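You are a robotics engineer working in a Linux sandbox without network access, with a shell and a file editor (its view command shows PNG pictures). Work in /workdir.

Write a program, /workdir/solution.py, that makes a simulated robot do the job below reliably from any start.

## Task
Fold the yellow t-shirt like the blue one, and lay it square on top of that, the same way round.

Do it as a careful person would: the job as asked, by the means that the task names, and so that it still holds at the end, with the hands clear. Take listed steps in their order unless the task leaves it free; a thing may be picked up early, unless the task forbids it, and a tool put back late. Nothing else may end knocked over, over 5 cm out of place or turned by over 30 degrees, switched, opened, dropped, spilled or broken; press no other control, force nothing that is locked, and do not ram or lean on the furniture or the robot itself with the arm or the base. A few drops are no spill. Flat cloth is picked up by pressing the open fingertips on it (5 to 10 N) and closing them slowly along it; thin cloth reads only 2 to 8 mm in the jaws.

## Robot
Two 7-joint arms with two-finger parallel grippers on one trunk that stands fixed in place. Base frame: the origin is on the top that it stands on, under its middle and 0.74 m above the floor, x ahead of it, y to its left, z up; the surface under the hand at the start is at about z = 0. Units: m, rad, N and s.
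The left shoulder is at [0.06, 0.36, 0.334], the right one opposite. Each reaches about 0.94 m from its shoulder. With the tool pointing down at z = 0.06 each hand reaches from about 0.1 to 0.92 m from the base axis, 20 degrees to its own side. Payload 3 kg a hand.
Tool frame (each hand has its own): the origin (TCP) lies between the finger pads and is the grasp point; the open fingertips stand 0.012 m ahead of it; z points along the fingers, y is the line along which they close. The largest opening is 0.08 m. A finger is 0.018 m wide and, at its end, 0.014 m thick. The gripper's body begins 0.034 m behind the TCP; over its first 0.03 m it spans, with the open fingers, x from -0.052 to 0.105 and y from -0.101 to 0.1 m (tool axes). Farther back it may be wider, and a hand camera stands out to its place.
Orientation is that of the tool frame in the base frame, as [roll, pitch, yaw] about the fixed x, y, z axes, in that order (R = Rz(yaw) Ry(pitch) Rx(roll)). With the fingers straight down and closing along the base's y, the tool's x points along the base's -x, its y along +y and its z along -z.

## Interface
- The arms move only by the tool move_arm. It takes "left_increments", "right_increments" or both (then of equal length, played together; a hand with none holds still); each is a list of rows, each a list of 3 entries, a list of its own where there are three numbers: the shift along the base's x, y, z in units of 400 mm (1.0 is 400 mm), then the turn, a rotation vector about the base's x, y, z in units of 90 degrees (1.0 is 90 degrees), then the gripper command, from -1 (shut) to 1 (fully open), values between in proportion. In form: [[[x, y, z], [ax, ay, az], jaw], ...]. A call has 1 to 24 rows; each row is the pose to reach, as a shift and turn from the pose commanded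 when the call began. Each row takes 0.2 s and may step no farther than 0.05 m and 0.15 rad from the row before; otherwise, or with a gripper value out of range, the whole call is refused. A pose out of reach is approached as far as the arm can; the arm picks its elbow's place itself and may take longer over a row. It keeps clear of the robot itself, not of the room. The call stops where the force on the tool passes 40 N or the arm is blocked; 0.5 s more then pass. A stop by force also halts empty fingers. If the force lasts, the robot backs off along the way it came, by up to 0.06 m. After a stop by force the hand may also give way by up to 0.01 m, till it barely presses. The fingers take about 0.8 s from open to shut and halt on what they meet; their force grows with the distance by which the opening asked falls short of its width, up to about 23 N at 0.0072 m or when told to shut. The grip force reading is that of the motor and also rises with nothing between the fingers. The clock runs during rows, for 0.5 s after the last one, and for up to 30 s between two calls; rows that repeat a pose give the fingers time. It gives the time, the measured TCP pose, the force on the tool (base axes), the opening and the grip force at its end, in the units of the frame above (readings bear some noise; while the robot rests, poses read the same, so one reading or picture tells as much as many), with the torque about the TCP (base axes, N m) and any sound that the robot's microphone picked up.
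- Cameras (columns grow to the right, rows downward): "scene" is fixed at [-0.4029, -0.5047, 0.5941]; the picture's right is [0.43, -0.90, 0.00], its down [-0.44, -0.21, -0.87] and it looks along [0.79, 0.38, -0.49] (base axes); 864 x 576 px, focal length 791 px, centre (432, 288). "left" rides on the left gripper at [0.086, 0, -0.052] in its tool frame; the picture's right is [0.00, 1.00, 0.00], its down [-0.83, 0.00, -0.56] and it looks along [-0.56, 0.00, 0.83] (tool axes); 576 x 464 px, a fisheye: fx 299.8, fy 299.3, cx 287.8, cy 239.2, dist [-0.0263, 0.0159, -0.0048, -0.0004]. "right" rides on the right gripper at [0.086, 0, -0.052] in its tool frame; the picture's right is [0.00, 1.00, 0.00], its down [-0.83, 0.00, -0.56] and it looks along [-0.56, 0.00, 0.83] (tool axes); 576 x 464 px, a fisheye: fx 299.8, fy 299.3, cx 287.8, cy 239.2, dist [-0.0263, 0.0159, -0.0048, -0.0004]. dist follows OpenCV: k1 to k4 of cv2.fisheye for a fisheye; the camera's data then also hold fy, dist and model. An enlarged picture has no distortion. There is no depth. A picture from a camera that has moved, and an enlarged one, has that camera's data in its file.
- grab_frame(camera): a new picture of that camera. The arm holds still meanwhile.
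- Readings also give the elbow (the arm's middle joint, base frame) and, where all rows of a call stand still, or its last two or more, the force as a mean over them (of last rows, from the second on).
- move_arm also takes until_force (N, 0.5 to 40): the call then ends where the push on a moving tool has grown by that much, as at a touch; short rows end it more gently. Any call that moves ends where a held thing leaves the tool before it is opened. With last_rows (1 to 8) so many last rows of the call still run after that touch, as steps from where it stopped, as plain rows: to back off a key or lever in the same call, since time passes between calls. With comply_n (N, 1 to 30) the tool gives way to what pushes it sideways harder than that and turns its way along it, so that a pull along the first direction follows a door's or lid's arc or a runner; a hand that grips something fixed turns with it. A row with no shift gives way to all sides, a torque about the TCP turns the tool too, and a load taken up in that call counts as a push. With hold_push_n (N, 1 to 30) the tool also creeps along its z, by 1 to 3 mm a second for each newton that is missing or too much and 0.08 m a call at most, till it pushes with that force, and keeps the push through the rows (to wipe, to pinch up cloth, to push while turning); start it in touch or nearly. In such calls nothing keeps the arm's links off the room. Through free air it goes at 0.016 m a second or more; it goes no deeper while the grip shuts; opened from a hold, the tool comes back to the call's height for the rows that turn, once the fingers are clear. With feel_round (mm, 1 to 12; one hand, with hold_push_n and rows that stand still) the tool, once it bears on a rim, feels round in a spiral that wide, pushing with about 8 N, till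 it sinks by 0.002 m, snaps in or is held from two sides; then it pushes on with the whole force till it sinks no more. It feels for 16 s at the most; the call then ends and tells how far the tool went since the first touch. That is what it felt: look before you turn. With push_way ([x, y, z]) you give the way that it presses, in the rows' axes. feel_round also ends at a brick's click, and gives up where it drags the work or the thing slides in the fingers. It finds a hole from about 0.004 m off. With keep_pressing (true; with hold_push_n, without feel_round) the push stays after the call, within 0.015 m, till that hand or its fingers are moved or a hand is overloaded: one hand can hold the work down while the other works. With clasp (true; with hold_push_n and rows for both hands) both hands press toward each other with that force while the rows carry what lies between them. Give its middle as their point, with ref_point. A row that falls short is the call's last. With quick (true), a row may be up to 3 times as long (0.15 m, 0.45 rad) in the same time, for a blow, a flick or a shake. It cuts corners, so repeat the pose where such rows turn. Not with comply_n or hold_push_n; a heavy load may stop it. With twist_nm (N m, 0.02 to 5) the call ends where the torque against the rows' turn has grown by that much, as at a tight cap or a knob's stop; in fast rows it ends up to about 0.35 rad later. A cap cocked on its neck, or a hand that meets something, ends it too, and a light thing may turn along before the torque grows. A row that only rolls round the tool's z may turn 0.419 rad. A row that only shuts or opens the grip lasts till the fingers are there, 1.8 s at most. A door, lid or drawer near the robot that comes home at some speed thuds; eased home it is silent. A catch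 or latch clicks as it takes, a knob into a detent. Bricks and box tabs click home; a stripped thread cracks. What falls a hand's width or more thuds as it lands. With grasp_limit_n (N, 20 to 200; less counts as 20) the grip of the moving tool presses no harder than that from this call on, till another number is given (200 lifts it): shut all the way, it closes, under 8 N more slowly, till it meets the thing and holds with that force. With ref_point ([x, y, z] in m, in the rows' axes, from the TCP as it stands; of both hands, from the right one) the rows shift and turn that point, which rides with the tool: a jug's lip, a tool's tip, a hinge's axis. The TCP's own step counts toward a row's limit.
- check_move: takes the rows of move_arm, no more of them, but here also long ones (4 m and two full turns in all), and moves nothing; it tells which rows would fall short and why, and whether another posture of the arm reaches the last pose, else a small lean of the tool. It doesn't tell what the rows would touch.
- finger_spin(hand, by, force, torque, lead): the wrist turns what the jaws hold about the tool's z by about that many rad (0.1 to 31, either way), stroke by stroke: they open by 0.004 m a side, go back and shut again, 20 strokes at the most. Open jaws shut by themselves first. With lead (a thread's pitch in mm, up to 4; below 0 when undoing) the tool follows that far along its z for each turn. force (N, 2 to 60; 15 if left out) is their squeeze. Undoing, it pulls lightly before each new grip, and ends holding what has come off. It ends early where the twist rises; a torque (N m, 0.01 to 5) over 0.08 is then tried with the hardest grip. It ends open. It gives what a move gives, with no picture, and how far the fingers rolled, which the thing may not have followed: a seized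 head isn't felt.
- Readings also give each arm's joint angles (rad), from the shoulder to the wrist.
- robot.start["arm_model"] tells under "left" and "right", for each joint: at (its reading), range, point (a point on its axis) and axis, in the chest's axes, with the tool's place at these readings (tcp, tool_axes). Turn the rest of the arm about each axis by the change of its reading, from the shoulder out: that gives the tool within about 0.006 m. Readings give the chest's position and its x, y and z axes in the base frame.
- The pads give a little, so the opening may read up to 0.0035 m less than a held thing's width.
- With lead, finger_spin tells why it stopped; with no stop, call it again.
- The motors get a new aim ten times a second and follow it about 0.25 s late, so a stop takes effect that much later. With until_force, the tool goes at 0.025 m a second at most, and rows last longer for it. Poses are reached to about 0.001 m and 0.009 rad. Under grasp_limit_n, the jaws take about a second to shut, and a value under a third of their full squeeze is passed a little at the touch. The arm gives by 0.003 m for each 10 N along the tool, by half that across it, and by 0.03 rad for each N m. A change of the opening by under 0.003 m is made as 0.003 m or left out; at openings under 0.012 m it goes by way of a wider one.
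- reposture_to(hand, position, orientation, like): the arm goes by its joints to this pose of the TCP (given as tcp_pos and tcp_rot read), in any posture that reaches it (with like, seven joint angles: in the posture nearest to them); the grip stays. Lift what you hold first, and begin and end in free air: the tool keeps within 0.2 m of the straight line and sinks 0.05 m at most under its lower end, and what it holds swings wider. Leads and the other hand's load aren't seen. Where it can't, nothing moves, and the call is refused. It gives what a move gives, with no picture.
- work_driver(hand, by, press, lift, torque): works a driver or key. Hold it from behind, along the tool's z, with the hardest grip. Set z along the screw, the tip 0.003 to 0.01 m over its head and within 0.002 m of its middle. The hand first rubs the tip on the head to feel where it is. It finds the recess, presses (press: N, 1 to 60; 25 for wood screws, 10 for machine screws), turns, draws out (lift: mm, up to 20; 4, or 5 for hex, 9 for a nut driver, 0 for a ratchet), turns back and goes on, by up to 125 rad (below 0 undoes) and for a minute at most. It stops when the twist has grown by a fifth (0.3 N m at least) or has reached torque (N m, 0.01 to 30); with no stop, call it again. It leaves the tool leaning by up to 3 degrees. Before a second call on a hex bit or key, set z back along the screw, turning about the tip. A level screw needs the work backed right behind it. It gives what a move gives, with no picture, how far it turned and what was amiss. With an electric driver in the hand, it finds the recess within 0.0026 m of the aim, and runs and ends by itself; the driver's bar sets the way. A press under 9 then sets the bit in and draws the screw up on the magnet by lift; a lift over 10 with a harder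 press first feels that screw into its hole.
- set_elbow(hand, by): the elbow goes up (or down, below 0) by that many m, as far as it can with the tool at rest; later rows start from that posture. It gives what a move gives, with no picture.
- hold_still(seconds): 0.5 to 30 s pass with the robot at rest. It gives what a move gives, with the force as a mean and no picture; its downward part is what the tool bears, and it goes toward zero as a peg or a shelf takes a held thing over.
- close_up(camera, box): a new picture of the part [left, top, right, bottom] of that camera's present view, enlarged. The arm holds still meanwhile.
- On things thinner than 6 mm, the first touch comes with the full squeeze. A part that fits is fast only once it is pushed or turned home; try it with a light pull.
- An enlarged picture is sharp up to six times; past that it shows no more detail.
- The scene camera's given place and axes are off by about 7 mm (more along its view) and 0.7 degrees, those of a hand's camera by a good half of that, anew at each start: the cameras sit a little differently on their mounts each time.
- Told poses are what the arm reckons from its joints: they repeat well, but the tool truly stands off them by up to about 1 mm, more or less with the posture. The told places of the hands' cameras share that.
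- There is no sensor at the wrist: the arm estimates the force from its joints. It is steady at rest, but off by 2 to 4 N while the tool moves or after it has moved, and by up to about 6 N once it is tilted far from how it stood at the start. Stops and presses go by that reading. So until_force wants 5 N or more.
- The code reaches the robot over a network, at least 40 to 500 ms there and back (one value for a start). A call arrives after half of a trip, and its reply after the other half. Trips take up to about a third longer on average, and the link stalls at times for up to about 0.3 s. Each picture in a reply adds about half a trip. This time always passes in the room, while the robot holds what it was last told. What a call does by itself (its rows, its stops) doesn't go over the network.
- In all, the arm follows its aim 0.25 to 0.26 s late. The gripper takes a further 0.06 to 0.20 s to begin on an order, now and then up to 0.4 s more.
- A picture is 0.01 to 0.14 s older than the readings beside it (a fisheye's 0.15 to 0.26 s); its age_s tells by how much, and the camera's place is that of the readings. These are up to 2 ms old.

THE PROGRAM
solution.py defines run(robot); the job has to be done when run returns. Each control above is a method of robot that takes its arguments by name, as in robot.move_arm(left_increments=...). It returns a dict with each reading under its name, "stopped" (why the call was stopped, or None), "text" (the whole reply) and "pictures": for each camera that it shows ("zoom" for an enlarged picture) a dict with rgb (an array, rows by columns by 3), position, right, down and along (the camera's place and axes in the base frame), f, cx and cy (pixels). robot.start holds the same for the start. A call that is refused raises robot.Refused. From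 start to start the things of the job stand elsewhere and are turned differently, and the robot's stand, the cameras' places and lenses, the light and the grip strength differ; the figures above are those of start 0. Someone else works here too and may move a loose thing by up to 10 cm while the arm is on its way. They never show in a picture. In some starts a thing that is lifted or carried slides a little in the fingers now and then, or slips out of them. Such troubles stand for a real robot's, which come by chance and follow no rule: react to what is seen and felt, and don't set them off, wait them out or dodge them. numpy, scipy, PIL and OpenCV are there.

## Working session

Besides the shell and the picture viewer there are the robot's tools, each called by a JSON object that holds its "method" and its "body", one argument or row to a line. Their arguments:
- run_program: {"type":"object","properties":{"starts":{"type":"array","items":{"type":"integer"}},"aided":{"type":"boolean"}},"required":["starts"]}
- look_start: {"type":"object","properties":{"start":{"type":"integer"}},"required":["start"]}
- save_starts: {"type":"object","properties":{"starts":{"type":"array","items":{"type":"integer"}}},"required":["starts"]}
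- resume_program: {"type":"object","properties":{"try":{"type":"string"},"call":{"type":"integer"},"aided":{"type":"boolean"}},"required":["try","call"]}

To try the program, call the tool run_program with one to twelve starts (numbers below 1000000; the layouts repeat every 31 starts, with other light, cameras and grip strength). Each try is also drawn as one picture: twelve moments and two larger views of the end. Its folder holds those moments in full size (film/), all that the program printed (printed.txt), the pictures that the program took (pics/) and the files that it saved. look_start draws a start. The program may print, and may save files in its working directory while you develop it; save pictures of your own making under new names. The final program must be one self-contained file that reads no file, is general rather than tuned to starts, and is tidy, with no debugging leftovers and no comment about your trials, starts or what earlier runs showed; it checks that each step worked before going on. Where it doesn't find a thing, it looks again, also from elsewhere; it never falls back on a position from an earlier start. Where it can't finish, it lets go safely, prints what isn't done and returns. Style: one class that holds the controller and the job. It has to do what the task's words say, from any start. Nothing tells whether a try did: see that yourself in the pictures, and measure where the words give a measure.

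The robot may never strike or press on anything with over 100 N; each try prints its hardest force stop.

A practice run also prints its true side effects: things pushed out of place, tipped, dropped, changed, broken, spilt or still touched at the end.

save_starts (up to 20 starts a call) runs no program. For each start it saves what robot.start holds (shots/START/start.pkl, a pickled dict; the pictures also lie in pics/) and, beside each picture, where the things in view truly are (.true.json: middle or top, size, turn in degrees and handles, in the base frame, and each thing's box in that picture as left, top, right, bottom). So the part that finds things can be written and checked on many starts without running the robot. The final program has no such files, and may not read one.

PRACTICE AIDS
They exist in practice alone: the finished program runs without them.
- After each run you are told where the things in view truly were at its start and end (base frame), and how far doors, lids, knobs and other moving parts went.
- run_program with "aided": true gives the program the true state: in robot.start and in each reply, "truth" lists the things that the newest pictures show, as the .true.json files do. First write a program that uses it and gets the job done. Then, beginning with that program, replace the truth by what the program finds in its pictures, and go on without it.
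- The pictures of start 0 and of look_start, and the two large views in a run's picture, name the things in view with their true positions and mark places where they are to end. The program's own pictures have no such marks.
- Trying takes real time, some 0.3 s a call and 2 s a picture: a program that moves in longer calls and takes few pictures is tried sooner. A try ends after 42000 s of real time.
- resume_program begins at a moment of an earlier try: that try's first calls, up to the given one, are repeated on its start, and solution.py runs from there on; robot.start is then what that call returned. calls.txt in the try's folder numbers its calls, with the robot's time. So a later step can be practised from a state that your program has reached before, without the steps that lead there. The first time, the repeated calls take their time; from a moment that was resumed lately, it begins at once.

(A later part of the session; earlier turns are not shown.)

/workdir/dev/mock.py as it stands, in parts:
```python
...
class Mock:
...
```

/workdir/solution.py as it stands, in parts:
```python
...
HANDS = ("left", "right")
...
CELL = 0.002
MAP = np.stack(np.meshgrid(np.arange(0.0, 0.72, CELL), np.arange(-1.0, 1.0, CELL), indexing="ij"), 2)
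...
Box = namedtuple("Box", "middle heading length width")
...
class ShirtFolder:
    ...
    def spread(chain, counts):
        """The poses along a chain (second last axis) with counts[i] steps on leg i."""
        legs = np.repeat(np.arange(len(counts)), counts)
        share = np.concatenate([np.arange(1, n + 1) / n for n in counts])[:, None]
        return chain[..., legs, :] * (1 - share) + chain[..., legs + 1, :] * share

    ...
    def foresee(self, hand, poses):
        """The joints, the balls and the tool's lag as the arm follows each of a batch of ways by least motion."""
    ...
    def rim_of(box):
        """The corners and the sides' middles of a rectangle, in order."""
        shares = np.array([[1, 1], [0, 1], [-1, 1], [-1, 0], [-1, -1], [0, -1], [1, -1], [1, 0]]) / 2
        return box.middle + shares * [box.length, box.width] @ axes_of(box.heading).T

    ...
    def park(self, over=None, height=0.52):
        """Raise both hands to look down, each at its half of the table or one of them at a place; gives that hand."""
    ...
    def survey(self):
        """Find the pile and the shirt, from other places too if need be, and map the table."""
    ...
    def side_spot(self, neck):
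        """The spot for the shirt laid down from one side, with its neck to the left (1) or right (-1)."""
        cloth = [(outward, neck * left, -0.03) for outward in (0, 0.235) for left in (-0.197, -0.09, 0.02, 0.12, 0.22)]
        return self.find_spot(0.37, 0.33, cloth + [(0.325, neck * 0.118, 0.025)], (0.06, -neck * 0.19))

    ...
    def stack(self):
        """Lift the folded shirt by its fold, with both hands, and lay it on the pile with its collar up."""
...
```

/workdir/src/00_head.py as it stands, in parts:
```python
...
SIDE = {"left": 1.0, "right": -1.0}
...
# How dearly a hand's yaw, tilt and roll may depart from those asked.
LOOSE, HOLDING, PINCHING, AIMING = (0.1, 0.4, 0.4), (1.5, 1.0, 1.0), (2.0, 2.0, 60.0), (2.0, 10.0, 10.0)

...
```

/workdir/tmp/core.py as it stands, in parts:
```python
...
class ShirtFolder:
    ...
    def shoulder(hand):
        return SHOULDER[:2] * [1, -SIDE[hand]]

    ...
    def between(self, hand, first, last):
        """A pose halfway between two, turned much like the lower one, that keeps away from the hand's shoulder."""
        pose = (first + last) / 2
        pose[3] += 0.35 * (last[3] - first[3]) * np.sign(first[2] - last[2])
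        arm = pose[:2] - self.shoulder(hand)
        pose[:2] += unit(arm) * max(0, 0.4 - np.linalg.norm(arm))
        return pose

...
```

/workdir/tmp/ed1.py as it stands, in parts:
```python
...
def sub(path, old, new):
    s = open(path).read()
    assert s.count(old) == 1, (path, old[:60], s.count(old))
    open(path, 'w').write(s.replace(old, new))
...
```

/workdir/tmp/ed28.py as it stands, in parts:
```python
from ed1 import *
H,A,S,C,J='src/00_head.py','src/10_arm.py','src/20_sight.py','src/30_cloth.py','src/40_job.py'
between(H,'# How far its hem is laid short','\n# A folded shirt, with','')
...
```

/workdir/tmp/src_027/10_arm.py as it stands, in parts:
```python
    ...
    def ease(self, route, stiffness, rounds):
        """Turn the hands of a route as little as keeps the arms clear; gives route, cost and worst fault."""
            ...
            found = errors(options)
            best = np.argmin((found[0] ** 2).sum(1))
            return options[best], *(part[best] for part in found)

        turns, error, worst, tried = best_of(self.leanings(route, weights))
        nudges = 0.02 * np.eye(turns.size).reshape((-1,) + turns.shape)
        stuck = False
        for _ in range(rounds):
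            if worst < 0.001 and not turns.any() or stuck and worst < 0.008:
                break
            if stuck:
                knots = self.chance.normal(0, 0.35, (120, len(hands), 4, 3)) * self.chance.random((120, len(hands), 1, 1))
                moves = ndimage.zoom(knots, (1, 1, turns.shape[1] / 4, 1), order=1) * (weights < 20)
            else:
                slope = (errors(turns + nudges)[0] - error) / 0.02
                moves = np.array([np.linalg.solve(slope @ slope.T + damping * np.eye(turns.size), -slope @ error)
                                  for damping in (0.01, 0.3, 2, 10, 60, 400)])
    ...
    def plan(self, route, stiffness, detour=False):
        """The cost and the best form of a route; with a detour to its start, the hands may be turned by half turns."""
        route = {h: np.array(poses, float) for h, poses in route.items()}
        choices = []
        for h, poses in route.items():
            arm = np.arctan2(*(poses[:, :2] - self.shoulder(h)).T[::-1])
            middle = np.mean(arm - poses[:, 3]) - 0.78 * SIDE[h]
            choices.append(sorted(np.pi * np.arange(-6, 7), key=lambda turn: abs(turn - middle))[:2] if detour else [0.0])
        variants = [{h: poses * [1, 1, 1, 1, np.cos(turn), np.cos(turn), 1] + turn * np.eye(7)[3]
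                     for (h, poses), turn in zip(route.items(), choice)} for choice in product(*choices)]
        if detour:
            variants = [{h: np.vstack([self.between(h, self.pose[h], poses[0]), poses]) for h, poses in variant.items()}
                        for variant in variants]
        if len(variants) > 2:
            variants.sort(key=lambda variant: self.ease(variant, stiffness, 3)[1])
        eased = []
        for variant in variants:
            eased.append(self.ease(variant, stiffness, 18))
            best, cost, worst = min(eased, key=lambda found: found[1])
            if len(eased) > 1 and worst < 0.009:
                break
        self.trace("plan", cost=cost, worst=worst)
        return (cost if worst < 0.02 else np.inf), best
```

```bash
cd /workdir; cat > dev/carry.py <<'E'
"""dry run of the carry alone, with details"""
import sys, os, time; sys.path[:0]=['/workdir/dev','/workdir']
import numpy as np, cv2
import solution as so; from mock import Mock
from solution import *
np.set_printoptions(precision=2,suppress=True,linewidth=220)
def poly(c):
    m=np.zeros(MAP.shape[:2],np.uint8); cv2.fillPoly(m,[np.round(((np.array(c)-MAP[0,0])/CELL)[:,::-1]).astype(np.int32)],1); return m>0
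class Stop(Exception): pass
class S(Dev):
    def shot(s,*a,**k): pass
    def look(s,height=0):
        s.park(MAP[s.mask].mean(0)); s.shirt_at=MAP[s.mask].mean(0); s.view=None; return None,s.mask
    def trace(s,*w,**k):
        if w[0]=='plan' and hasattr(s,'seen'): s.seen.append((round(float(k['cost']),1),round(float(k['worst']),3)))
        if w[0]=='carry': s.seen=[]
        if w[0]=='  faults' and os.environ.get('F') and hasattr(s,'seen'): print(w[1])
    def approach(s,*a):
        s.route=super().approach(*a); raise Stop
def one(n):
    x=S(Mock(n)); x.survey(); t=time.time()
    neck=int(os.environ.get('NECK',0)) or min((1,-1),key=lambda k:x.side_spot(k).cost)
    mid,ang,_=x.side_spot(neck); x.collar=ang+neck*np.pi/2
    x.shirt_at=np.array([mid[0]+0.095,neck*0.14]); x.mask=poly(x.rim_of(Box(x.shirt_at,x.collar,.215,.18)))
    try: x.stack()
    except Stop: pass
    except NoWay: print(n,neck,'NOWAY',x.seen); return
    r=x.route; dev={}
    for h,p in r.items():
        arm=p[2,3]; nominal=np.unwrap(np.arctan2(*(r['left'][2:,:2]-r['right'][2:,:2]).T[::-1])); yaw=p[2:,3]-nominal; yaw=(yaw+np.pi/2)%np.pi-np.pi/2
        dev[h]=f"{h[0]} pick {p[2,4]:+.2f} yaw {np.abs(yaw).max():.2f} tilt {p[2:,4].min():+.2f}..{p[2:,4].max():+.2f} roll {np.abs(p[2:,5]).max():.2f}"
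    print(n,neck,x.pile.middle,*dev.values(),x.seen,f'{time.time()-t:.0f}s',flush=True)
    if os.environ.get('V'):
        chains={h:np.vstack([x.pose[h],p]) for h,p in r.items()}; k=len(chains['left'])-1
        q={h:x.foresee(h,x.spread(c,np.full(k,8))[None])[0][0,7::8] for h,c in chains.items()}
        for i in range(k): print(i,*(f"{r[h][i,:6]} {q[h][i].round(1)}" for h in HANDS))
if __name__=='__main__':
    for n in map(int,sys.argv[1:]): one(n)
E
export OMP_NUM_THREADS=1 OPENBLAS_NUM_THREADS=1; (V=1 python dev/carry.py 27 15 > tmp/o1 & V=1 python dev/carry.py 24 17 > tmp/o2; wait); cat tmp/o1 tmp/o2
```

```text
27 -1 [0.28 0.18] l pick -0.45 yaw 0.33 tilt -0.84..+0.07 roll 0.96 r pick +0.62 yaw 0.32 tilt +0.08..+0.62 roll 0.25 [(30.8, 0.021), (15.3, 0.004)] 19s
0 [ 0.39  0.14  0.3  -2.1   0.32 -0.4 ] [ 0.9 -0.1 -0.2  2.3 -0.2  1.5 -1.2] [ 0.33 -0.06  0.3   2.43  0.05 -0.39] [ 0.9 -0.6 -0.1  2.9 -0.2  0.5 -1.4]
1 [ 0.39 -0.05  0.09 -3.17 -0.72 -0.11] [ 0.9  0.6 -0.1  1.8  0.5  1.4 -2.7] [ 0.25 -0.04  0.09  2.97  0.47  0.12] [ 0.8  0.1  0.3  2.7 -1.1  0.6 -0.8]
2 [ 0.39 -0.05  0.02 -3.12 -0.45  0.11] [ 0.9  0.6 -0.1  2.1  0.7  0.8 -2.8] [ 0.25 -0.04  0.02  3.12  0.62  0.11] [ 0.9  0.4  0.3  2.6 -1.6  0.7 -0.4]
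3 [ 0.39 -0.06  0.1  -2.94 -0.8   0.04] [ 0.8  0.6 -0.1  1.9  0.7  1.3 -2.6] [ 0.25 -0.06  0.1   3.01  0.36  0.11] [ 0.7  0.   0.3  2.8 -0.9  0.5 -1.1]
4 [ 0.39 -0.06  0.29 -2.86 -0.84  0.09] [ 0.8  0.2 -0.1  1.9  0.7  1.5 -2.4] [ 0.25 -0.06  0.29  3.08  0.38 -0.04] [ 1.  -0.7  0.2  2.9 -0.3  0.8 -1.8]
5 [ 0.4   0.11  0.3  -1.93 -0.69  0.1 ] [ 0.6 -0.4 -0.2  2.6  0.8  0.9 -2. ] [ 0.32  0.    0.3   4.    0.33 -0.  ] [ 1.2 -0.4 -0.3  2.7 -0.3  0.5 -2.8]
6 [ 0.14  0.24  0.29 -1.48 -0.06 -0.79] [ 0.4 -0.9 -0.   3.   0.4  1.8 -1.2] [ 0.13  0.1   0.29  4.62  0.52 -0.  ] [ 1.7 -0.3 -0.3  2.7 -0.2  0.2 -3.1]
7 [ 0.15  0.24  0.25 -1.47  0.07 -0.96] [ 0.4 -0.6 -0.   2.9  0.4  1.7 -1.2] [0.14 0.1  0.25 4.58 0.6  0.02] [ 1.5 -0.2 -0.1  2.8 -0.3 -0.  -3. ]
8 [ 0.22  0.24  0.23 -1.45 -0.02 -0.89] [ 0.4 -0.4 -0.1  2.8  0.3  1.6 -1.3] [0.21 0.1  0.23 4.47 0.54 0.14] [ 0.7 -0.1  0.5  2.7 -0.7 -0.  -2.6]
9 [ 0.3   0.23  0.17 -1.48 -0.33 -0.61] [ 0.4 -0.2 -0.2  2.8  0.5  1.1 -1.7] [0.29 0.1  0.17 4.39 0.34 0.1 ] [ 0.6  0.1  0.4  2.6 -0.5  0.1 -2.8]
10 [ 0.35  0.23  0.1  -1.57 -0.51 -0.37] [ 0.4  0.  -0.2  2.8  0.8  0.8 -2.1] [ 0.34  0.09  0.1   4.4   0.14 -0.23] [ 0.2  0.4  0.7  2.3 -0.   0.4 -3.5]
11 [ 0.37  0.23  0.07 -1.69 -0.54 -0.16] [ 0.4  0.1 -0.2  2.8  1.1  0.7 -2.5] [ 0.36  0.09  0.07  4.34  0.11 -0.25] [ 0.3  0.5  0.6  2.3 -0.1  0.4 -3.5]
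12 [ 0.42  0.23  0.1  -1.72 -0.72  0.24] [ 0.4  0.1 -0.2  2.7  1.6  0.7 -2.9] [ 0.41  0.09  0.1   4.39  0.08 -0.2 ] [ 0.3  0.5  0.6  2.1 -0.1  0.6 -3.5]
15 -1 [0.29 0.21] l pick +0.94 yaw 0.55 tilt +0.24..+0.98 roll 0.76 r pick +0.52 yaw 0.22 tilt +0.50..+0.90 roll 0.25 [(23.1, 0.003), (31.7, 0.014)] 15s
0 [ 0.39  0.14  0.3   0.18  0.77 -0.89] [ 0.4 -0.3 -0.3  2.6  1.1  1.3  0.2] [ 0.33 -0.06  0.3   2.62  0.05 -0.21] [ 0.7 -0.5  0.2  2.7  0.1  0.7 -1.8]
1 [ 0.39 -0.05  0.09  0.    1.31 -0.56] [ 0.6  0.8 -0.1  1.9  1.1  1.6  0.3] [ 0.25 -0.04  0.09  2.98  0.33  0.2 ] [ 0.5  0.1  0.6  2.7 -0.9  0.6 -1.1]
2 [ 0.39 -0.05  0.02  0.04  0.94 -0.11] [ 0.8  0.8 -0.1  1.7  0.8  1.4  0.3] [ 0.25 -0.04  0.02  3.03  0.52  0.11] [ 0.6  0.4  0.4  2.6 -1.5  0.7 -0.5]
3 [ 0.39 -0.06  0.1   0.    0.98 -0.16] [ 0.8  0.7 -0.1  1.8  0.8  1.5  0.4] [ 0.25 -0.06  0.1   2.95  0.57  0.17] [ 0.6  0.1  0.6  2.7 -1.1  0.7 -0.8]
4 [ 0.39 -0.06  0.29 -0.03  0.74  0.01] [ 0.9  0.3 -0.2  1.7  0.5  1.7  0.6] [ 0.25 -0.06  0.29  2.93  0.87  0.2 ] [ 0.8 -0.5  0.6  2.7 -0.7  1.1 -1.2]
5 [0.41 0.14 0.3  0.98 0.67 0.16] [ 0.7 -0.2 -0.4  2.4  0.5  1.3  1. ] [0.31 0.05 0.3  3.87 0.9  0.22] [ 0.6 -0.3  0.4  2.6 -1.5  0.3 -1.3]
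6 [0.19 0.32 0.29 1.63 0.36 0.74] [ 0.3 -0.9 -0.4  2.9  0.1  1.8  1.6] [0.14 0.19 0.29 4.59 0.61 0.23] [ 0.9 -0.1  0.4  2.5 -0.9  0.2 -2.4]
7 [0.19 0.32 0.25 1.56 0.26 0.76] [ 0.3 -0.7 -0.4  2.9  0.1  1.7  1.6] [0.15 0.19 0.25 4.57 0.54 0.17] [ 0.9  0.   0.4  2.5 -0.8  0.2 -2.4]
8 [0.26 0.29 0.23 1.57 0.24 0.67] [ 0.4 -0.5 -0.4  2.8  0.1  1.4  1.6] [0.22 0.16 0.23 4.52 0.61 0.2 ] [ 0.9  0.1  0.3  2.4 -1.4  0.1 -2. ]
9 [0.34 0.27 0.17 1.61 0.29 0.67] [ 0.5 -0.1 -0.4  2.6  0.3  1.2  1.4] [0.29 0.14 0.17 4.5  0.59 0.16] [ 0.8  0.3  0.2  2.3 -1.9 -0.  -1.6]
10 [0.38 0.25 0.1  1.78 0.58 0.69] [ 0.5  0.3 -0.4  2.5  0.7  1.2  1. ] [ 0.34  0.12  0.1   4.49  0.54 -0.05] [ 0.5  0.6  0.3  2.1 -2.2 -0.2 -1.5]
11 [0.4  0.25 0.07 1.72 0.84 0.48] [ 0.4  0.3 -0.4  2.5  1.   1.2  0.6] [ 0.36  0.12  0.07  4.31  0.5  -0.25] [ 0.5  0.7  0.3  1.9 -2.2 -0.3 -1.5]
12 [0.45 0.23 0.1  1.7  0.95 0.49] [ 0.3  0.4 -0.3  2.4  1.   1.3  0.7] [ 0.4   0.1   0.1   4.25  0.5  -0.2 ] [ 0.6  0.6  0.1  1.9 -2.2 -0.4 -1.4]
24 -1 [0.3  0.18] l pick -0.44 yaw 0.47 tilt -0.59..+0.00 roll 1.06 r pick +0.59 yaw 0.71 tilt -0.01..+0.69 roll 0.31 [(23.6, 0.008), (24.6, 0.023)] 19s
0 [ 0.39  0.14  0.3  -2.13 -0.2  -0.26] [ 0.7 -0.3 -0.2  2.4  0.1  1.3 -1.7] [ 0.33 -0.06  0.3   2.74  0.69 -0.01] [ 0.7 -0.5  0.4  2.7 -0.6  0.9 -1.3]
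1 [ 0.39 -0.05  0.09 -3.09 -0.28  0.3 ] [ 0.8  0.4  0.   2.3  0.8  0.6 -2.9] [ 0.25 -0.04  0.09  3.    0.75 -0.22] [ 0.4  0.1  0.8  2.8 -1.9  0.7 -0.2]
2 [ 0.39 -0.05  0.02 -3.01 -0.44  0.11] [ 0.9  0.6 -0.   2.1  0.7  0.7 -2.8] [ 0.25 -0.04  0.02  3.32  0.59  0.11] [ 0.4  0.4  0.7  2.6 -1.8  0.8 -0.5]
3 [ 0.39 -0.06  0.1  -3.07 -0.59  0.15] [ 0.8  0.5 -0.   2.   0.7  1.  -2.7] [ 0.25 -0.06  0.1   2.83  0.53 -0.09] [ 0.3  0.   0.8  2.8 -1.3  0.5 -0.5]
4 [ 0.39 -0.06  0.29 -3.09 -0.21 -0.18] [ 1.   0.2 -0.1  1.9  0.1  1.3 -2.3] [ 0.25 -0.06  0.29  2.74  0.69 -0.12] [ 0.7 -0.7  0.6  2.8 -0.5  0.8 -1.2]
5 [ 0.38  0.09  0.3  -1.42 -0.48  0.29] [ 0.7 -0.5  0.1  2.9  0.4  0.2 -1. ] [ 0.34 -0.04  0.3   3.97  0.63  0.07] [ 0.9 -0.5 -0.2  2.9 -0.8  0.2 -2.5]
6 [ 0.16  0.17  0.29 -1.37 -0.26 -0.84] [ 0.8 -0.8 -0.3  3.   0.5  1.5 -1. ] [0.23 0.05 0.29 4.82 0.61 0.31] [ 1.3 -0.4 -0.3  2.8 -0.8 -0.  -2.9]
7 [ 0.16  0.17  0.25 -1.33  0.   -0.91] [ 0.8 -0.6 -0.3  2.9  0.5  1.5 -0.9] [0.23 0.06 0.25 4.83 0.61 0.22] [ 1.6 -0.3 -0.6  2.8 -0.7 -0.1 -3.1]
8 [ 0.22  0.21  0.23 -1.03 -0.03 -1.06] [ 0.6 -0.4 -0.5  2.9  0.5  1.5 -1.1] [0.29 0.09 0.23 4.56 0.53 0.28] [ 0.7 -0.   0.2  2.6 -1.2  0.  -2.4]
9 [ 0.29  0.25  0.17 -0.91 -0.4  -0.96] [ 0.6 -0.2 -0.7  2.8  0.7  1.3 -1.6] [0.36 0.14 0.17 4.88 0.3  0.23] [ 0.5  0.3  0.5  2.4 -0.4  0.2 -3.5]
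10 [ 0.33  0.28  0.1  -0.92 -0.53 -0.74] [ 0.6  0.1 -0.7  2.8  0.9  1.1 -2. ] [ 0.4   0.16  0.1   4.69  0.12 -0.18] [ 0.4  0.7  0.6  1.9 -0.2  0.7 -3.7]
11 [ 0.35  0.29  0.07 -0.92 -0.51 -0.58] [ 0.6  0.2 -0.7  2.8  1.1  0.9 -2.1] [ 0.42  0.17  0.07  4.68 -0.01 -0.25] [ 0.5  0.8  0.5  1.7 -0.2  0.9 -3.6]
12 [ 0.39  0.32  0.1  -0.89 -0.33 -0.4 ] [ 0.7 -0.  -0.7  2.8  0.8  0.7 -1.7] [ 0.46  0.2   0.1   4.57  0.07 -0.25] [ 0.5  0.8  0.5  1.6 -0.2  0.9 -3.6]
17 -1 [0.32 0.31] l pick -0.44 yaw 0.07 tilt -0.64..-0.11 roll 0.85 r pick +0.58 yaw 0.45 tilt +0.06..+0.58 roll 0.42 [(11.9, 0.003)] 8s
0 [ 0.39  0.14  0.3  -2.64 -0.04 -0.47] [ 0.8 -0.1 -0.2  2.3 -0.2  1.5 -1.9] [ 0.33 -0.06  0.3   2.54  0.23 -0.24] [ 0.6 -0.6  0.3  2.8 -0.1  0.7 -1.6]
1 [ 0.39 -0.05  0.09 -3.09 -0.62 -0.19] [ 0.8  0.6 -0.1  1.9  0.3  1.3 -2.6] [ 0.25 -0.04  0.09  3.1   0.52  0.26] [ 0.4  0.2  0.7  2.7 -1.1  0.8 -0.9]
2 [ 0.39 -0.05  0.02 -3.19 -0.44  0.11] [ 0.8  0.6  0.   2.1  0.5  0.8 -2.8] [ 0.25 -0.04  0.02  3.21  0.58  0.11] [ 0.5  0.4  0.6  2.6 -1.7  0.8 -0.5]
3 [ 0.39 -0.06  0.1  -3.21 -0.64 -0.  ] [ 0.8  0.6 -0.   1.9  0.4  1.2 -2.7] [ 0.25 -0.06  0.1   3.11  0.49  0.29] [ 0.4  0.1  0.8  2.7 -1.   0.8 -1. ]
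4 [ 0.39 -0.06  0.29 -3.25 -0.55  0.02] [ 0.8  0.2 -0.   1.8  0.4  1.5 -2.6] [ 0.25 -0.06  0.29  3.19  0.5   0.27] [ 0.7 -0.6  0.6  2.7 -0.3  1.  -1.8]
5 [ 0.39  0.17  0.3  -2.08 -0.57  0.15] [ 0.5 -0.5 -0.2  2.7  0.6  1.  -2.1] [0.32 0.05 0.3  4.2  0.53 0.32] [ 0.6 -0.3  0.4  2.6 -0.7  0.3 -2.5]
6 [ 0.17  0.35  0.29 -1.45 -0.19 -0.78] [ 0.1 -0.9 -0.2  2.9  0.1  1.9 -1.5] [0.2  0.21 0.29 4.85 0.49 0.29] [ 0.9  0.   0.4  2.4 -0.4  0.2 -3.1]
7 [ 0.18  0.35  0.25 -1.45 -0.11 -0.85] [ 0.1 -0.7 -0.2  2.9  0.   1.7 -1.5] [0.2  0.22 0.25 4.79 0.45 0.31] [ 0.9  0.1  0.3  2.3 -0.7  0.3 -2.8]
8 [ 0.25  0.36  0.23 -1.42 -0.27 -0.61] [ 0.1 -0.6 -0.3  2.9  0.1  1.4 -1.7] [0.27 0.23 0.23 4.78 0.45 0.28] [ 0.9  0.2  0.3  2.2 -0.7  0.2 -2.9]
9 [ 0.32  0.38  0.17 -1.42 -0.3  -0.56] [ 0.2 -0.2 -0.4  2.7  0.2  1.2 -1.8] [0.35 0.24 0.17 4.7  0.4  0.08] [ 0.6  0.5  0.5  2.  -0.4  0.3 -3.3]
10 [ 0.37  0.39  0.1  -1.34 -0.45 -0.5 ] [ 0.2  0.1 -0.4  2.6  0.5  1.  -2.1] [ 0.4   0.25  0.1   4.56  0.24 -0.25] [ 0.5  0.9  0.6  1.7 -0.2  0.6 -3.5]
11 [ 0.39  0.39  0.07 -1.35 -0.46 -0.4 ] [ 0.1  0.2 -0.4  2.6  0.6  0.9 -2.2] [ 0.42  0.26  0.07  4.47  0.2  -0.32] [ 0.5  1.   0.6  1.6 -0.2  0.7 -3.5]
12 [ 0.44  0.4   0.1  -1.33 -0.44 -0.25] [ 0.1  0.2 -0.4  2.6  0.7  0.8 -2.2] [ 0.47  0.27  0.1   4.45  0.06 -0.42] [ 0.5  1.1  0.6  1.1 -0.1  1.1 -3.5]
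```

```bash
cd /workdir; grep -H -B3 -A1 "STOP" runs/02[345]_start*/log.txt | grep -v "plan\|faults\|<left>\|<right>" | awk '/STOP/ && !/grown|touch/ {f=1} {print}' | grep "STOP" | sed 's/runs\///' | cut -c1-230 | grep -v "grown by" | head -30; grep -h STOP runs/025_start5/log.txt | head -3
```

```text
023_start12/log.txt:  17.6    38 STOP stopped in row 6 (left hand): the force on the tool changed by as much as was asked; the commanded pose now lies on the row's line, as far a
023_start12/log.txt:  44.0   331 STOP stopped in row 4 (right hand): the held thing left the tool; the commanded pose is now the measured one
023_start12/log.txt: 160.9  1442 STOP stopped in row 8 (right hand): the force on the tool changed by as much as was asked; the commanded pose now lies on the row's line, as far 
023_start12/log.txt: 211.3  1691 STOP stopped in row 5 (left hand): the force on the tool changed by as much as was asked; the commanded pose now lies on the row's line, as far a
023_start12/log.txt: 218.6  1748 STOP stopped in row 1 (right hand): the force on the tool passed its limit at 51 N (the readings are from after the stop); the commanded pose is 
023_start12/log.txt: 251.0  1933 STOP stopped in row 3 (left hand): the force on the tool changed by as much as was asked; the commanded pose now lies on the row's line, as far a
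023_start13/log.txt:  84.2   735 STOP stopped in row 3 (right hand): the force on the tool changed by as much as was asked; the commanded pose now lies on the row's line, as far 
023_start13/log.txt: 115.4   982 STOP stopped in row 6 (right hand): the force on the tool changed by as much as was asked; the commanded pose now lies on the row's line, as far 
023_start13/log.txt: 209.2  1637 STOP stopped in row 7 (right hand): the force on the tool changed by as much as was asked; the commanded pose now lies on the row's line, as far 
023_start13/log.txt: 240.8  1769 STOP stopped in row 2 (left hand): the force on the tool passed its limit at 40 N (the readings are from after the stop); the commanded pose is n
023_start13/log.txt: 277.2  2080 STOP stopped in row 8 (right hand): the force on the tool changed by as much as was asked; the commanded pose now lies on the row's line, as far 
023_start13/log.txt: 331.7  2289 STOP stopped in row 5 (right hand): the held thing left the tool; the commanded pose is now the measured one
023_start24/log.txt:  77.6   686 STOP stopped in row 6 (left hand): the force on the tool changed by as much as was asked; the commanded pose now lies on the row's line, as far a
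023_start24/log.txt: 105.5   805 STOP stopped in row 5 (right hand): the force on the tool passed its limit at 109 N (the readings are from after the stop); the commanded pose is
023_start24/log.txt: 109.3   832 STOP stopped in row 4 (right hand): the arm was blocked (upper arm on something outside); the commanded pose is now the measured one
023_start24/log.txt: 198.8  1480 STOP stopped in row 5 (left hand): the force on the tool changed by as much as was asked; the commanded pose now lies on the row's line, as far a
023_start24/log.txt: 295.1  2160 STOP stopped in row 7 (left hand): the force on the tool changed by as much as was asked; the commanded pose now lies on the row's line, as far a
023_start24/log.txt: 329.1  2261 STOP stopped in row 1 (right hand): the force on the tool passed its limit at 60 N (the readings are from after the stop); the commanded pose is 
023_start24/log.txt: 356.8  2453 STOP stopped in row 2 (left hand): the force on the tool changed by as much as was asked; the commanded pose now lies on the row's line, as far a
023_start24/log.txt: 383.6  2629 STOP stopped in row 4 (left hand): the force on the tool changed by as much as was asked; the commanded pose now lies on the row's line, as far a
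023_start24/log.txt: 410.2  2796 STOP stopped in row 7 (left hand): the force on the tool changed by as much as was asked; the commanded pose now lies on the row's line, as far a
023_start24/log.txt: 452.6  2977 STOP stopped in row 4 (left hand): the force on the tool changed by as much as was asked; the commanded pose now lies on the row's line, as far a
023_start24/log.txt: 490.7  3118 STOP stopped in row 4 (left hand): the force on the tool changed by as much as was asked; the commanded pose now lies on the row's line, as far a
023_start3/log.txt:  80.0   704 STOP stopped in row 7 (left hand): the force on the tool changed by as much as was asked; the commanded pose now lies on the row's line, as far a
023_start3/log.txt: 111.9   810 STOP stopped in row 5 (right hand): the force on the tool passed its limit at 62 N (the readings are from after the stop); the commanded pose is 
023_start3/log.txt: 145.6  1093 STOP stopped in row 7 (left hand): the force on the tool changed by as much as was asked; the commanded pose now lies on the row's line, as far a
023_start3/log.txt: 204.3  1378 STOP stopped in row 5 (left hand): the force on the tool changed by as much as was asked; the commanded pose now lies on the row's line, as far a
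023_start3/log.txt: 245.3  1597 STOP stopped in row 5 (left hand): the held thing left the tool; the commanded pose is now the measured one
023_start5/log.txt:  62.4   579 STOP stopped in row 4 (left hand): the force on the tool changed by as much as was asked; the commanded pose now lies on the row's line, as far a
023_start5/log.txt:  83.8   785 STOP stopped in row 1 (left hand): the force on the tool changed by as much as was asked; the commanded pose now lies on the row's line, as far a
 111.4   879 STOP stopped in row 6 (left hand): the force on the tool changed by as much as was asked; the commanded pose now lies on the row's line, as far a
```

```bash
cd /workdir; grep -H -B3 -A1 "passed its limit\|was blocked" runs/02[1-7]_start*/log.txt | grep -v " plan \|faults\|<left>\|<right>" | sed 's/runs\///; s/\/log.txt//; s/the force on the tool //; s/(the readings.*//' | cut -c1-330
```

```text
021_start0- 220.3  1602 press z=[15.2 13.9] push=[ 5.7 -0.2]
021_start0- 221.4  1614 press z=[15.3 13.9] push=[5.3 0.5]
021_start0: 222.7  1628 STOP stopped in row 2 (right hand): passed its limit at 48 N 
021_start0- 222.7  1628 press z=[15.7 13.4] push=[2.3 1.8]
021_start0- 224.4  1644 press z=[15.2 13.9] push=[4.5 1.6]
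021_start0: 225.5  1654 STOP stopped in row 2 (right hand): passed its limit at 54 N 
021_start0- 225.5  1654 press z=[15.7 13.9] push=[2.1 0.5]
021_start0: 227.0  1666 STOP stopped in row 2 (right hand): passed its limit at 58 N 
021_start0- 227.0  1666 press z=[15.8 14.5] push=[3.1 2.2]
021_start0- 228.7  1679 press z=[15.5 13.2] push=[3.4 4.3]
021_start0: 229.7  1688 STOP stopped in row 2 (right hand): passed its limit at 43 N 
021_start0- 229.7  1688 press z=[15.7 13. ] push=[3.2 3.6]
--
021_start0- 476.1  3309 press z=[13.2 22.7] push=[11.6  4.8]
021_start0- 477.3  3318 press z=[13.3 22.7] push=[8.1 4.8]
021_start0- 478.4  3327 press z=[13.4 22.2] push=[5.5 8. ]
021_start0: 485.5  3383 STOP stopped in row 5 (left hand): passed its limit at 45 N 
021_start0- 486.4  3391 pinched l:[ 0.38   0.076  0.014 -1.383 -0.002 -0.004] F[-1.2, 0.1, 2.6] w=0.0027 q=[0.7, 0.4, 0.0, 2.6, -0.1, 0.1, -0.6] r:[ 0.401 -0.22   0.022  1.995 -0.007  0.001] F[-0.3, -0.3, 3.4] w=0.0072 q=[0.4, 0.3, 0.0, 2.8, 0.0, 0.1, -1.6]
--
021_start17- 429.8  3186 press z=[15.5 15. ] push=[3.9 3.8]
021_start17- 431.0  3195 press z=[15.4 14.9] push=[5.3 4.4]
021_start17- 432.3  3203 press z=[15.4 15.1] push=[5.  2.7]
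021_start17: 433.7  3212 STOP stopped in row 2 (right hand): passed its limit at 64 N 
021_start17- 433.7  3212 press z=[15.9 15. ] push=[1.9 2.2]
021_start17- 435.0  3219 press z=[15.4 15.1] push=[4.6 4.8]
021_start17- 436.2  3227 press z=[15.5 16. ] push=[4.5 2.4]
021_start17: 437.5  3236 STOP stopped in row 2 (right hand): passed its limit at 59 N 
021_start17- 437.5  3236 press z=[15.4 15.6] push=[2.9 3.1]
--
021_start28- 313.6  2639 press z=[17.9 14.6] push=[8.3 4.7]
021_start28- 314.8  2648 press z=[17.9 14.6] push=[8.2 4.3]
021_start28- 316.0  2659 press z=[17.9 14.8] push=[8.1 2.8]
021_start28: 317.4  2671 STOP stopped in row 2 (right hand): passed its limit at 52 N 
021_start28- 317.4  2671 press z=[18.7 14.5] push=[4.3 2.5]
--
021_start8-  94.7   685 press z=[14.6] push=[1.3]
021_start8-  95.8   693 press z=[14.8] push=[0.7]
021_start8:  96.4   698 STOP stopped in row 1 (right hand): passed its limit at 54 N 
021_start8-  96.4   698 press z=[14.2] push=[2.4]
021_start8-  97.4   705 press z=[13.6] push=[17.8]
021_start8:  98.0   710 STOP stopped in row 1 (right hand): passed its limit at 40 N 
021_start8-  98.0   710 press z=[14.] push=[5.5]
--
021_start8- 177.7  1183 press z=[15.  13.3] push=[1.7 1. ]
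021_start8- 178.7  1192 press z=[14.9 12.3] push=[5.1 1.8]
021_start8- 179.7  1202 press z=[14.9 12.3] push=[5.1 8.7]
021_start8: 180.6  1211 STOP stopped in row 1 (right hand): passed its limit at 80 N 
021_start8- 181.8  1223 pinched l:[ 0.47  -0.226  0.015 -2.053 -0.001 -0.002] F[0.5, 0.0, 4.1] w=0.0036 q=[1.0, 1.0, 0.0, 1.4, 0.0, 0.7, -1.1] r:[ 0.311 -0.568  0.013 -1.521 -0.003 -0.002] F[-0.8, 0.7, 0.2] w=0.0034 q=[-0.7, 0.3, -0.0, 2.9, 0.0, -0.1, 0.8]
--
021_start8- 311.9  1926 pinched l:[ 0.229 -0.19   0.019 -2.971  0.508  0.006] F[0.3, 2.7, 7.7] w=0.003 q=[1.6, 0.7, -0.2, 2.0, -0.7, 0.6, -0.9] r:[ 0.342 -0.169  0.019  3.227 -0.501 -0.004] F[-0.9, -0.1, 2.6] w=0.0025 q=[0.5, 0.4, 0.0, 2.6, 0.3, 0.7, -3.0]
021_start8- 316.9  1985 hem end=-0.033 sides=[-0.066  0.1  ] width=0.161
021_start8: 319.6  2010 STOP stopped in row 11 (left hand): the arm was blocked (arm near the other arm); the commanded pose is now the measured one
021_start8: 319.6  2010 state TROUBLE fold_in_half stopped in row 11 (left hand): the arm was blocked (arm near the other arm); the commanded pose is now the measured one l:[ 0.218 -0.206  0.084 -2.917  0.428  0.067] F[1.6, 0.5, 0.0] w=0.003 q=[1.6, 0.5, -0.2, 2.1, -0.6, 0.6, -1.0] r:[ 0.33  -0.189  0.085  3.313 -0.602 -0.103] F
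--
023_start12- 211.3  1691 state l:[ 0.58   0.188  0.409 -1.741  0.07   0.35 ] F[-2.8, -5.0, 1.1] w=0.0035 q=[0.7, -0.2, -0.3, 2.2, -0.3, 0.8, -1.2] r:[ 0.579 -0.231  0.408  2.088  0.095 -0.229] F[0.1, 4.9, -0.5] w=0.0043 q=[0.3, -0.2, -0.0, 2.2, -0.0, 0.9, -1.8] span=0.419
023_start12- 212.5  1701 hanging l:[ 0.58   0.13   0.409 -1.817  0.094  0.314] F[-4.2, -3.6, -1.3] w=0.0035 q=[0.7, -0.1, -0.3, 2.1, -0.2, 0.9, -1.2] r:[ 0.58  -0.259  0.41   2.226  0.093 -0.18 ] F[0.7, 1.6, -0.1] w=0.0043 q=[0.3, -0.2, -0.1, 2.2, -0.0, 1.0, -2.0]
023_start12: 218.6  1748 STOP stopped in row 1 (right hand): passed its limit at 51 N 
--
023_start13- 237.3  1759 press z=[13.5] push=[0.3]
023_start13- 238.4  1762 press z=[12.5] push=[2.6]
023_start13- 239.5  1763 press z=[12.5] push=[6.6]
023_start13: 240.8  1769 STOP stopped in row 2 (left hand): passed its limit at 40 N 
023_start13- 241.9  1777 pinched l:[ 0.241  0.078  0.013  0.983 -0.002  0.001] F[-1.4, 1.2, 0.6] w=0.0031 q=[-0.9, -0.6, 2.3, 2.7, 1.5, 0.5, 0.9] r:[ 0.379 -0.34   0.52  -0.004  0.345  0.006] F[-1.5, 1.0, 2.1] w=0.08 q=[0.6, -0.5, -0.4, 2.0, -0.1, 2.0, 0.3]
--
023_start24- 101.7   779 press z=[14.2] push=[3.6]
023_start24- 102.8   787 press z=[14.1] push=[9.8]
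023_start24: 105.5   805 STOP stopped in row 5 (right hand): passed its limit at 109 N 
023_start24- 106.4   810 pinched l:[ 0.38   0.34   0.52  -0.002  0.349  0.   ] F[0.3, -1.4, 1.2] w=0.0798 q=[0.2, -0.5, -0.1, 2.0, -0.0, 1.9, 0.1] r:[ 0.193 -0.122  0.014 -0.976 -0.253  0.001] F[2.2, 1.6, 1.2] w=0.004 q=[-0.7, -0.6, 2.3, 2.8, 1.2, 0.3, 1.4]
023_start24: 109.3   832 STOP stopped in row 4 (right hand): the arm was blocked (upper arm on something outside); the commanded pose is now the measured one
023_start24: 109.3   832 state TROUBLE open_out stopped in row 4 (right hand): the arm was blocked (upper arm on something outside); the commanded pose is now the measured one l:[ 0.38   0.34   0.52  -0.002  0.218  0.004] F[0.0, 1.2, 1.1] w=0.0798 q=[0.2, -0.6, -0.1, 2.1, -0.0, 1.8, 0.1] r:[ 0.213 -0.116  0.128 -1.129 -0.281 -0.
--
023_start24- 325.8  2252 press z=[13.1] push=[1.3]
023_start24- 326.9  2255 press z=[12.9] push=[3.2]
023_start24- 328.0  2257 press z=[12.8] push=[7.1]
023_start24: 329.1  2261 STOP stopped in row 1 (right hand): passed its limit at 60 N 
023_start24- 330.4  2269 pinched l:[0.38  0.34  0.52  0.    0.349 0.004] F[0.5, 1.3, 3.7] w=0.08 q=[0.2, -0.5, -0.1, 2.0, -0.0, 1.9, 0.1] r:[ 0.2   -0.095  0.013  2.343 -0.059  0.002] F[0.1, 1.2, 0.2] w=0.0035 q=[0.8, 0.3, 0.4, 2.9, 0.7, -0.1, -1.9]
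--
023_start3- 108.7   798 press z=[14.3] push=[4.1]
023_start3- 109.8   799 press z=[14.2] push=[5.4]
023_start3: 111.9   810 STOP stopped in row 5 (right hand): passed its limit at 62 N 
023_start3- 112.8   815 pinched l:[ 0.38   0.34   0.52  -0.006  0.354 -0.008] F[-0.2, -1.5, -1.6] w=0.0776 q=[0.3, -0.5, -0.2, 2.0, -0.0, 2.0, 0.1] r:[ 0.201 -0.108  0.014  2.037  0.235  0.002] F[0.3, -1.5, -0.4] w=0.0034 q=[0.6, 0.3, 0.3, 2.8, -1.1, 0.3, -0.0]
--
023_start5- 137.0  1085 press z=[12.5] push=[2.6]
023_start5- 138.0  1085 press z=[12.4] push=[4.2]
023_start5- 138.9  1086 press z=[12.4] push=[7.]
023_start5: 140.5  1094 STOP stopped in row 3 (left hand): passed its limit at 40 N 
023_start5- 142.2  1110 pinched l:[ 0.195 -0.133  0.013 -0.852  0.     0.001] F[-1.1, 1.7, 0.8] w=0.0043 q=[0.9, 0.6, 0.4, 2.3, -0.6, 0.4, 0.9] r:[ 0.392 -0.316  0.52   0.004  0.351  0.002] F[-0.5, -3.2, -1.5] w=0.0787 q=[-0.5, -0.5, 0.5, 2.0, 0.2, 2.0, -0.1]
--
023_start5- 200.2  1616 slanting shape=[ 0.398  0.133  0.102 -0.244 -0.353  1.126 -0.097  0.305] error=0.011
023_start5- 210.4  1628 press z=[14.3] push=[7.9]
023_start5: 212.2  1638 STOP stopped in row 3 (right hand): passed its limit at 40 N 
023_start5- 213.1  1648 pinched l:[ 0.38   0.34   0.52  -0.001  0.353  0.007] F[0.5, 0.8, 0.0] w=0.08 q=[0.2, -0.5, -0.1, 2.0, -0.0, 2.0, 0.1] r:[ 0.194 -0.137  0.015 -1.015 -0.339 -0.004] F[0.1, -1.9, -0.1] w=0.0041 q=[-0.6, -0.6, 2.2, 2.9, 1.1, 0.4, 1.6]
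023_start5: 215.9  1675 STOP stopped in row 5 (right hand): the arm was blocked (upper arm on something outside); the commanded pose is now the measured one
023_start5: 215.9  1675 state TROUBLE open_out stopped in row 5 (right hand): the arm was blocked (upper arm on something outside); the commanded pose is now the measured one l:[0.381 0.34  0.52  0.001 0.206 0.011] F[-0.6, 0.0, 0.9] w=0.08 q=[0.2, -0.6, -0.1, 2.1, -0.0, 1.8, 0.1] r:[ 0.216 -0.123  0.131 -1.171 -0.351 -0.182] F[-
--
024_start24- 163.4  1217 press z=[13.1 15.1] push=[-3.4  2.9]
024_start24- 164.5  1225 press z=[13.4 15.6] push=[-3.2  1.4]
024_start24: 165.3  1231 STOP stopped in row 1 (right hand): passed its limit at 48 N 
024_start24- 165.3  1231 press z=[13.3 14.8] push=[-3.4  1.7]
--
025_start25- 113.7   844 press z=[14.4 15.2] push=[-0.5  2.1]
025_start25: 115.3   859 STOP stopped in row 2 (right hand): passed its limit at 53 N 
025_start25- 115.3   859 press z=[13.5 14.8] push=[-0.6  2.6]
```

```bash
cd /workdir; cat > tmp/ed29.py <<'E'
from ed1 import *
H,A,S,C,J='src/00_head.py','src/10_arm.py','src/20_sight.py','src/30_cloth.py','src/40_job.py'
sub(A,'stuck and worst < 0.008:','stuck and worst < 0.008 and error @ error < 7:')
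sub(A,'eased.append(self.ease(variant, stiffness, 18))','eased.append(self.ease(variant, stiffness, 24))')
sub(A,'if len(eased) > 1 and worst < 0.009:','if len(eased) > 1 and worst < 0.009 and cost < 12:')
sub(H,'(2.0, 2.0, 60.0)','(2.0, 2.6, 60.0)')
E
PYTHONPATH=tmp python tmp/ed29.py && dev/build.sh dev/e12.py; time dev/dryall.sh carry 27 15 24 3 22 23 21 18 13 19 6 14
```

```text
3 -1 [0.34 0.12] l pick -0.50 yaw 0.16 tilt -0.64..-0.19 roll 0.59 r pick +0.19 yaw 0.36 tilt +0.19..+0.53 roll 0.52 [(12.6, 0.007)] 14s
6 1 [ 0.21 -0.15] l pick -0.51 yaw 0.31 tilt -0.57..+0.15 roll 0.22 r pick -0.06 yaw 0.13 tilt -0.50..-0.06 roll 1.03 [(39.4, 0.022), (23.6, 0.015)] 30s
13 1 [ 0.3  -0.22] l pick -0.45 yaw 0.43 tilt -0.70..-0.33 roll 0.33 r pick +0.03 yaw 0.29 tilt -0.37..+0.54 roll 0.81 [(13.6, 0.005)] 13s
14 1 [ 0.28 -0.24] l pick -0.37 yaw 0.40 tilt -0.53..-0.25 roll 0.19 r pick -0.13 yaw 0.05 tilt -0.13..+0.22 roll 1.12 [(24.4, 0.017), (30.4, 0.018)] 25s
15 -1 [0.29 0.21] l pick +0.91 yaw 0.55 tilt +0.24..+1.00 roll 0.76 r pick +0.50 yaw 0.22 tilt +0.50..+0.90 roll 0.25 [(26.6, 0.005), (34.4, 0.013)] 28s
18 -1 [0.35 0.23] l pick +0.73 yaw 0.47 tilt -0.07..+0.78 roll 0.76 r pick +0.73 yaw 0.54 tilt +0.45..+1.57 roll 0.79 [(63.4, 0.03), (32.6, 0.006)] 26s
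19 1 NOWAY [(60.1, 0.032), (64.4, 0.021), (0.0, 0.0), (63.0, 0.031), (53.7, 0.02)]
21 -1 [0.22 0.16] l pick -0.46 yaw 0.15 tilt -1.11..+0.30 roll 0.85 r pick +0.45 yaw 0.29 tilt -0.31..+0.99 roll 0.64 [(36.2, 0.018), (29.1, 0.016)] 27s
22 -1 [0.28 0.23] l pick -0.45 yaw 0.31 tilt -0.86..+0.19 roll 0.89 r pick +0.59 yaw 0.38 tilt +0.10..+0.77 roll 0.48 [(21.3, 0.012), (15.0, 0.004)] 28s
23 -1 [0.25 0.17] l pick +0.74 yaw 0.42 tilt +0.03..+1.15 roll 0.84 r pick +0.73 yaw 0.37 tilt +0.01..+1.09 roll 0.24 [(26.6, 0.004), (28.2, 0.006)] 28s
24 -1 [0.3  0.18] l pick -0.46 yaw 0.44 tilt -0.57..+0.17 roll 0.79 r pick +0.53 yaw 0.66 tilt +0.27..+0.84 roll 0.37 [(35.8, 0.025), (57.2, 0.035), (0.0, 0.0), (21.6, 0.004), (32.6, 0.015)] 55s
27 -1 [0.28 0.18] l pick -0.44 yaw 0.53 tilt -0.76..+0.21 roll 1.02 r pick +0.58 yaw 0.46 tilt +0.08..+0.61 roll 0.46 [(31.2, 0.021), (18.8, 0.004)] 27s
real	3m6.479s
user	5m54.357s
sys	0m9.780s
```

```bash
cd /workdir; cat > tmp/multi.py <<'E'
import sys, os, time; sys.path[:0]=['/workdir/dev','/workdir']
import carry; from carry import *
os.chdir('/workdir/tmp')
class M(carry.S):
    k=None
    def leanings(s,route,weights):
        g=super().leanings(route,weights)
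        if s.k is None: return g
        if s.k<3: return g[s.k:s.k+1]
        knots=s.chance.normal(0,0.3,(1,2,4,3))
        return g[2:3]+ndimage.zoom(knots,(1,1,g.shape[2]/4,1),order=1)*(weights<20)
    def plan(s,route,stiffness,detour=False):
        if not detour: return super().plan(route,stiffness,detour)
        route = {h: np.array(poses, float) for h, poses in route.items()}
        choices = []
        for h, poses in route.items():
            arm = np.arctan2(*(poses[:, :2] - s.shoulder(h)).T[::-1])
            middle = np.mean(arm - poses[:, 3]) - 0.78 * SIDE[h]
            choices.append(sorted(np.pi * np.arange(-6, 7), key=lambda turn: abs(turn - middle))[:2])
        for choice in product(*choices):
            v={h: poses * [1, 1, 1, 1, np.cos(turn), np.cos(turn), 1] + turn * np.eye(7)[3] for (h, poses), turn in zip(route.items(), choice)}
            v={h: np.vstack([s.between(h, s.pose[h], poses[0]), poses]) for h, poses in v.items()}
            out=[]
            for s.k in (1,2,3,4):
                t=time.time(); c3=s.ease(v,stiffness,3)[1] if s.k<3 else 0
                r,c,w=s.ease(v,stiffness,20); out.append(f'{c3:.0f}>{c:.1f}/{w*1e3:.0f}({time.time()-t:.0f}s)')
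            print(s.robot.n,[round(float(v[h][2,3]),1) for h in HANDS],*out,flush=True)
        raise SystemExit
carry.S=M
carry.one(int(sys.argv[1]))
E
export OMP_NUM_THREADS=1 OPENBLAS_NUM_THREADS=1; time (echo 18 15 19 21 | tr ' ' '\n' | xargs -P 2 -n 1 python tmp/multi.py | sort -n)
```

```text
15 [-0.1, -0.1] 640>18.2/11(2s) 92>81.6/44(2s) 0>95.1/46(2s) 0>37.3/24(2s)
15 [-0.1, 3.1] 1672>26.9/5(3s) 79>26.8/5(3s) 0>33.5/15(2s) 0>25.6/5(2s)
15 [-3.2, -0.1] 190>28.9/21(3s) 355>42.0/26(2s) 0>59.7/27(2s) 0>101.4/43(2s)
15 [-3.2, 3.1] 874>33.1/19(2s) 210>46.7/27(2s) 0>15.7/5(2s) 0>97.4/35(2s)
18 [-0.1, -0.1] 218>15.5/6(2s) 84>84.1/45(2s) 0>16.8/6(2s) 0>54.6/34(2s)
18 [-0.1, 3.1] 960>53.0/18(3s) 173>31.2/5(3s) 0>44.6/16(2s) 0>102.3/38(2s)
18 [-3.2, -0.1] 749>35.2/25(3s) 1007>130.4/42(3s) 0>65.9/38(2s) 0>36.6/17(2s)
18 [-3.2, 3.1] 192>40.7/24(2s) 289>114.7/41(2s) 0>95.1/29(2s) 0>87.1/30(2s)
19 [-3.1, -0.0] 880>76.8/31(3s) 539>63.6/31(3s) 0>197.3/44(2s) 0>770.3/119(2s)
19 [-3.1, 3.1] 1787>867.2/125(2s) 1229>430.5/61(2s) 0>228.9/58(2s) 0>279.9/64(2s)
19 [-6.3, -0.0] 3443>256.9/53(3s) 865>153.1/38(3s) 0>197.7/50(3s) 0>161.1/35(3s)
19 [-6.3, 3.1] 2615>342.3/49(3s) 3042>275.6/54(3s) 0>344.1/53(3s) 0>507.4/74(3s)
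21 [-0.1, -0.1] 250>197.9/62(2s) 123>91.3/43(2s) 0>36.1/19(2s) 0>23.2/9(2s)
21 [-0.1, 3.1] 514>84.2/35(3s) 300>70.5/32(3s) 0>83.9/31(2s) 0>68.2/24(2s)
21 [-3.2, -0.1] 163>52.3/34(3s) 528>109.9/46(3s) 0>261.2/71(2s) 0>16.9/6(2s)
21 [-3.2, 3.1] 185>36.7/18(3s) 1720>130.8/46(3s) 0>130.1/41(2s) 0>162.0/44(2s)
real	1m20.882s
user	2m32.822s
sys	0m3.748s
```

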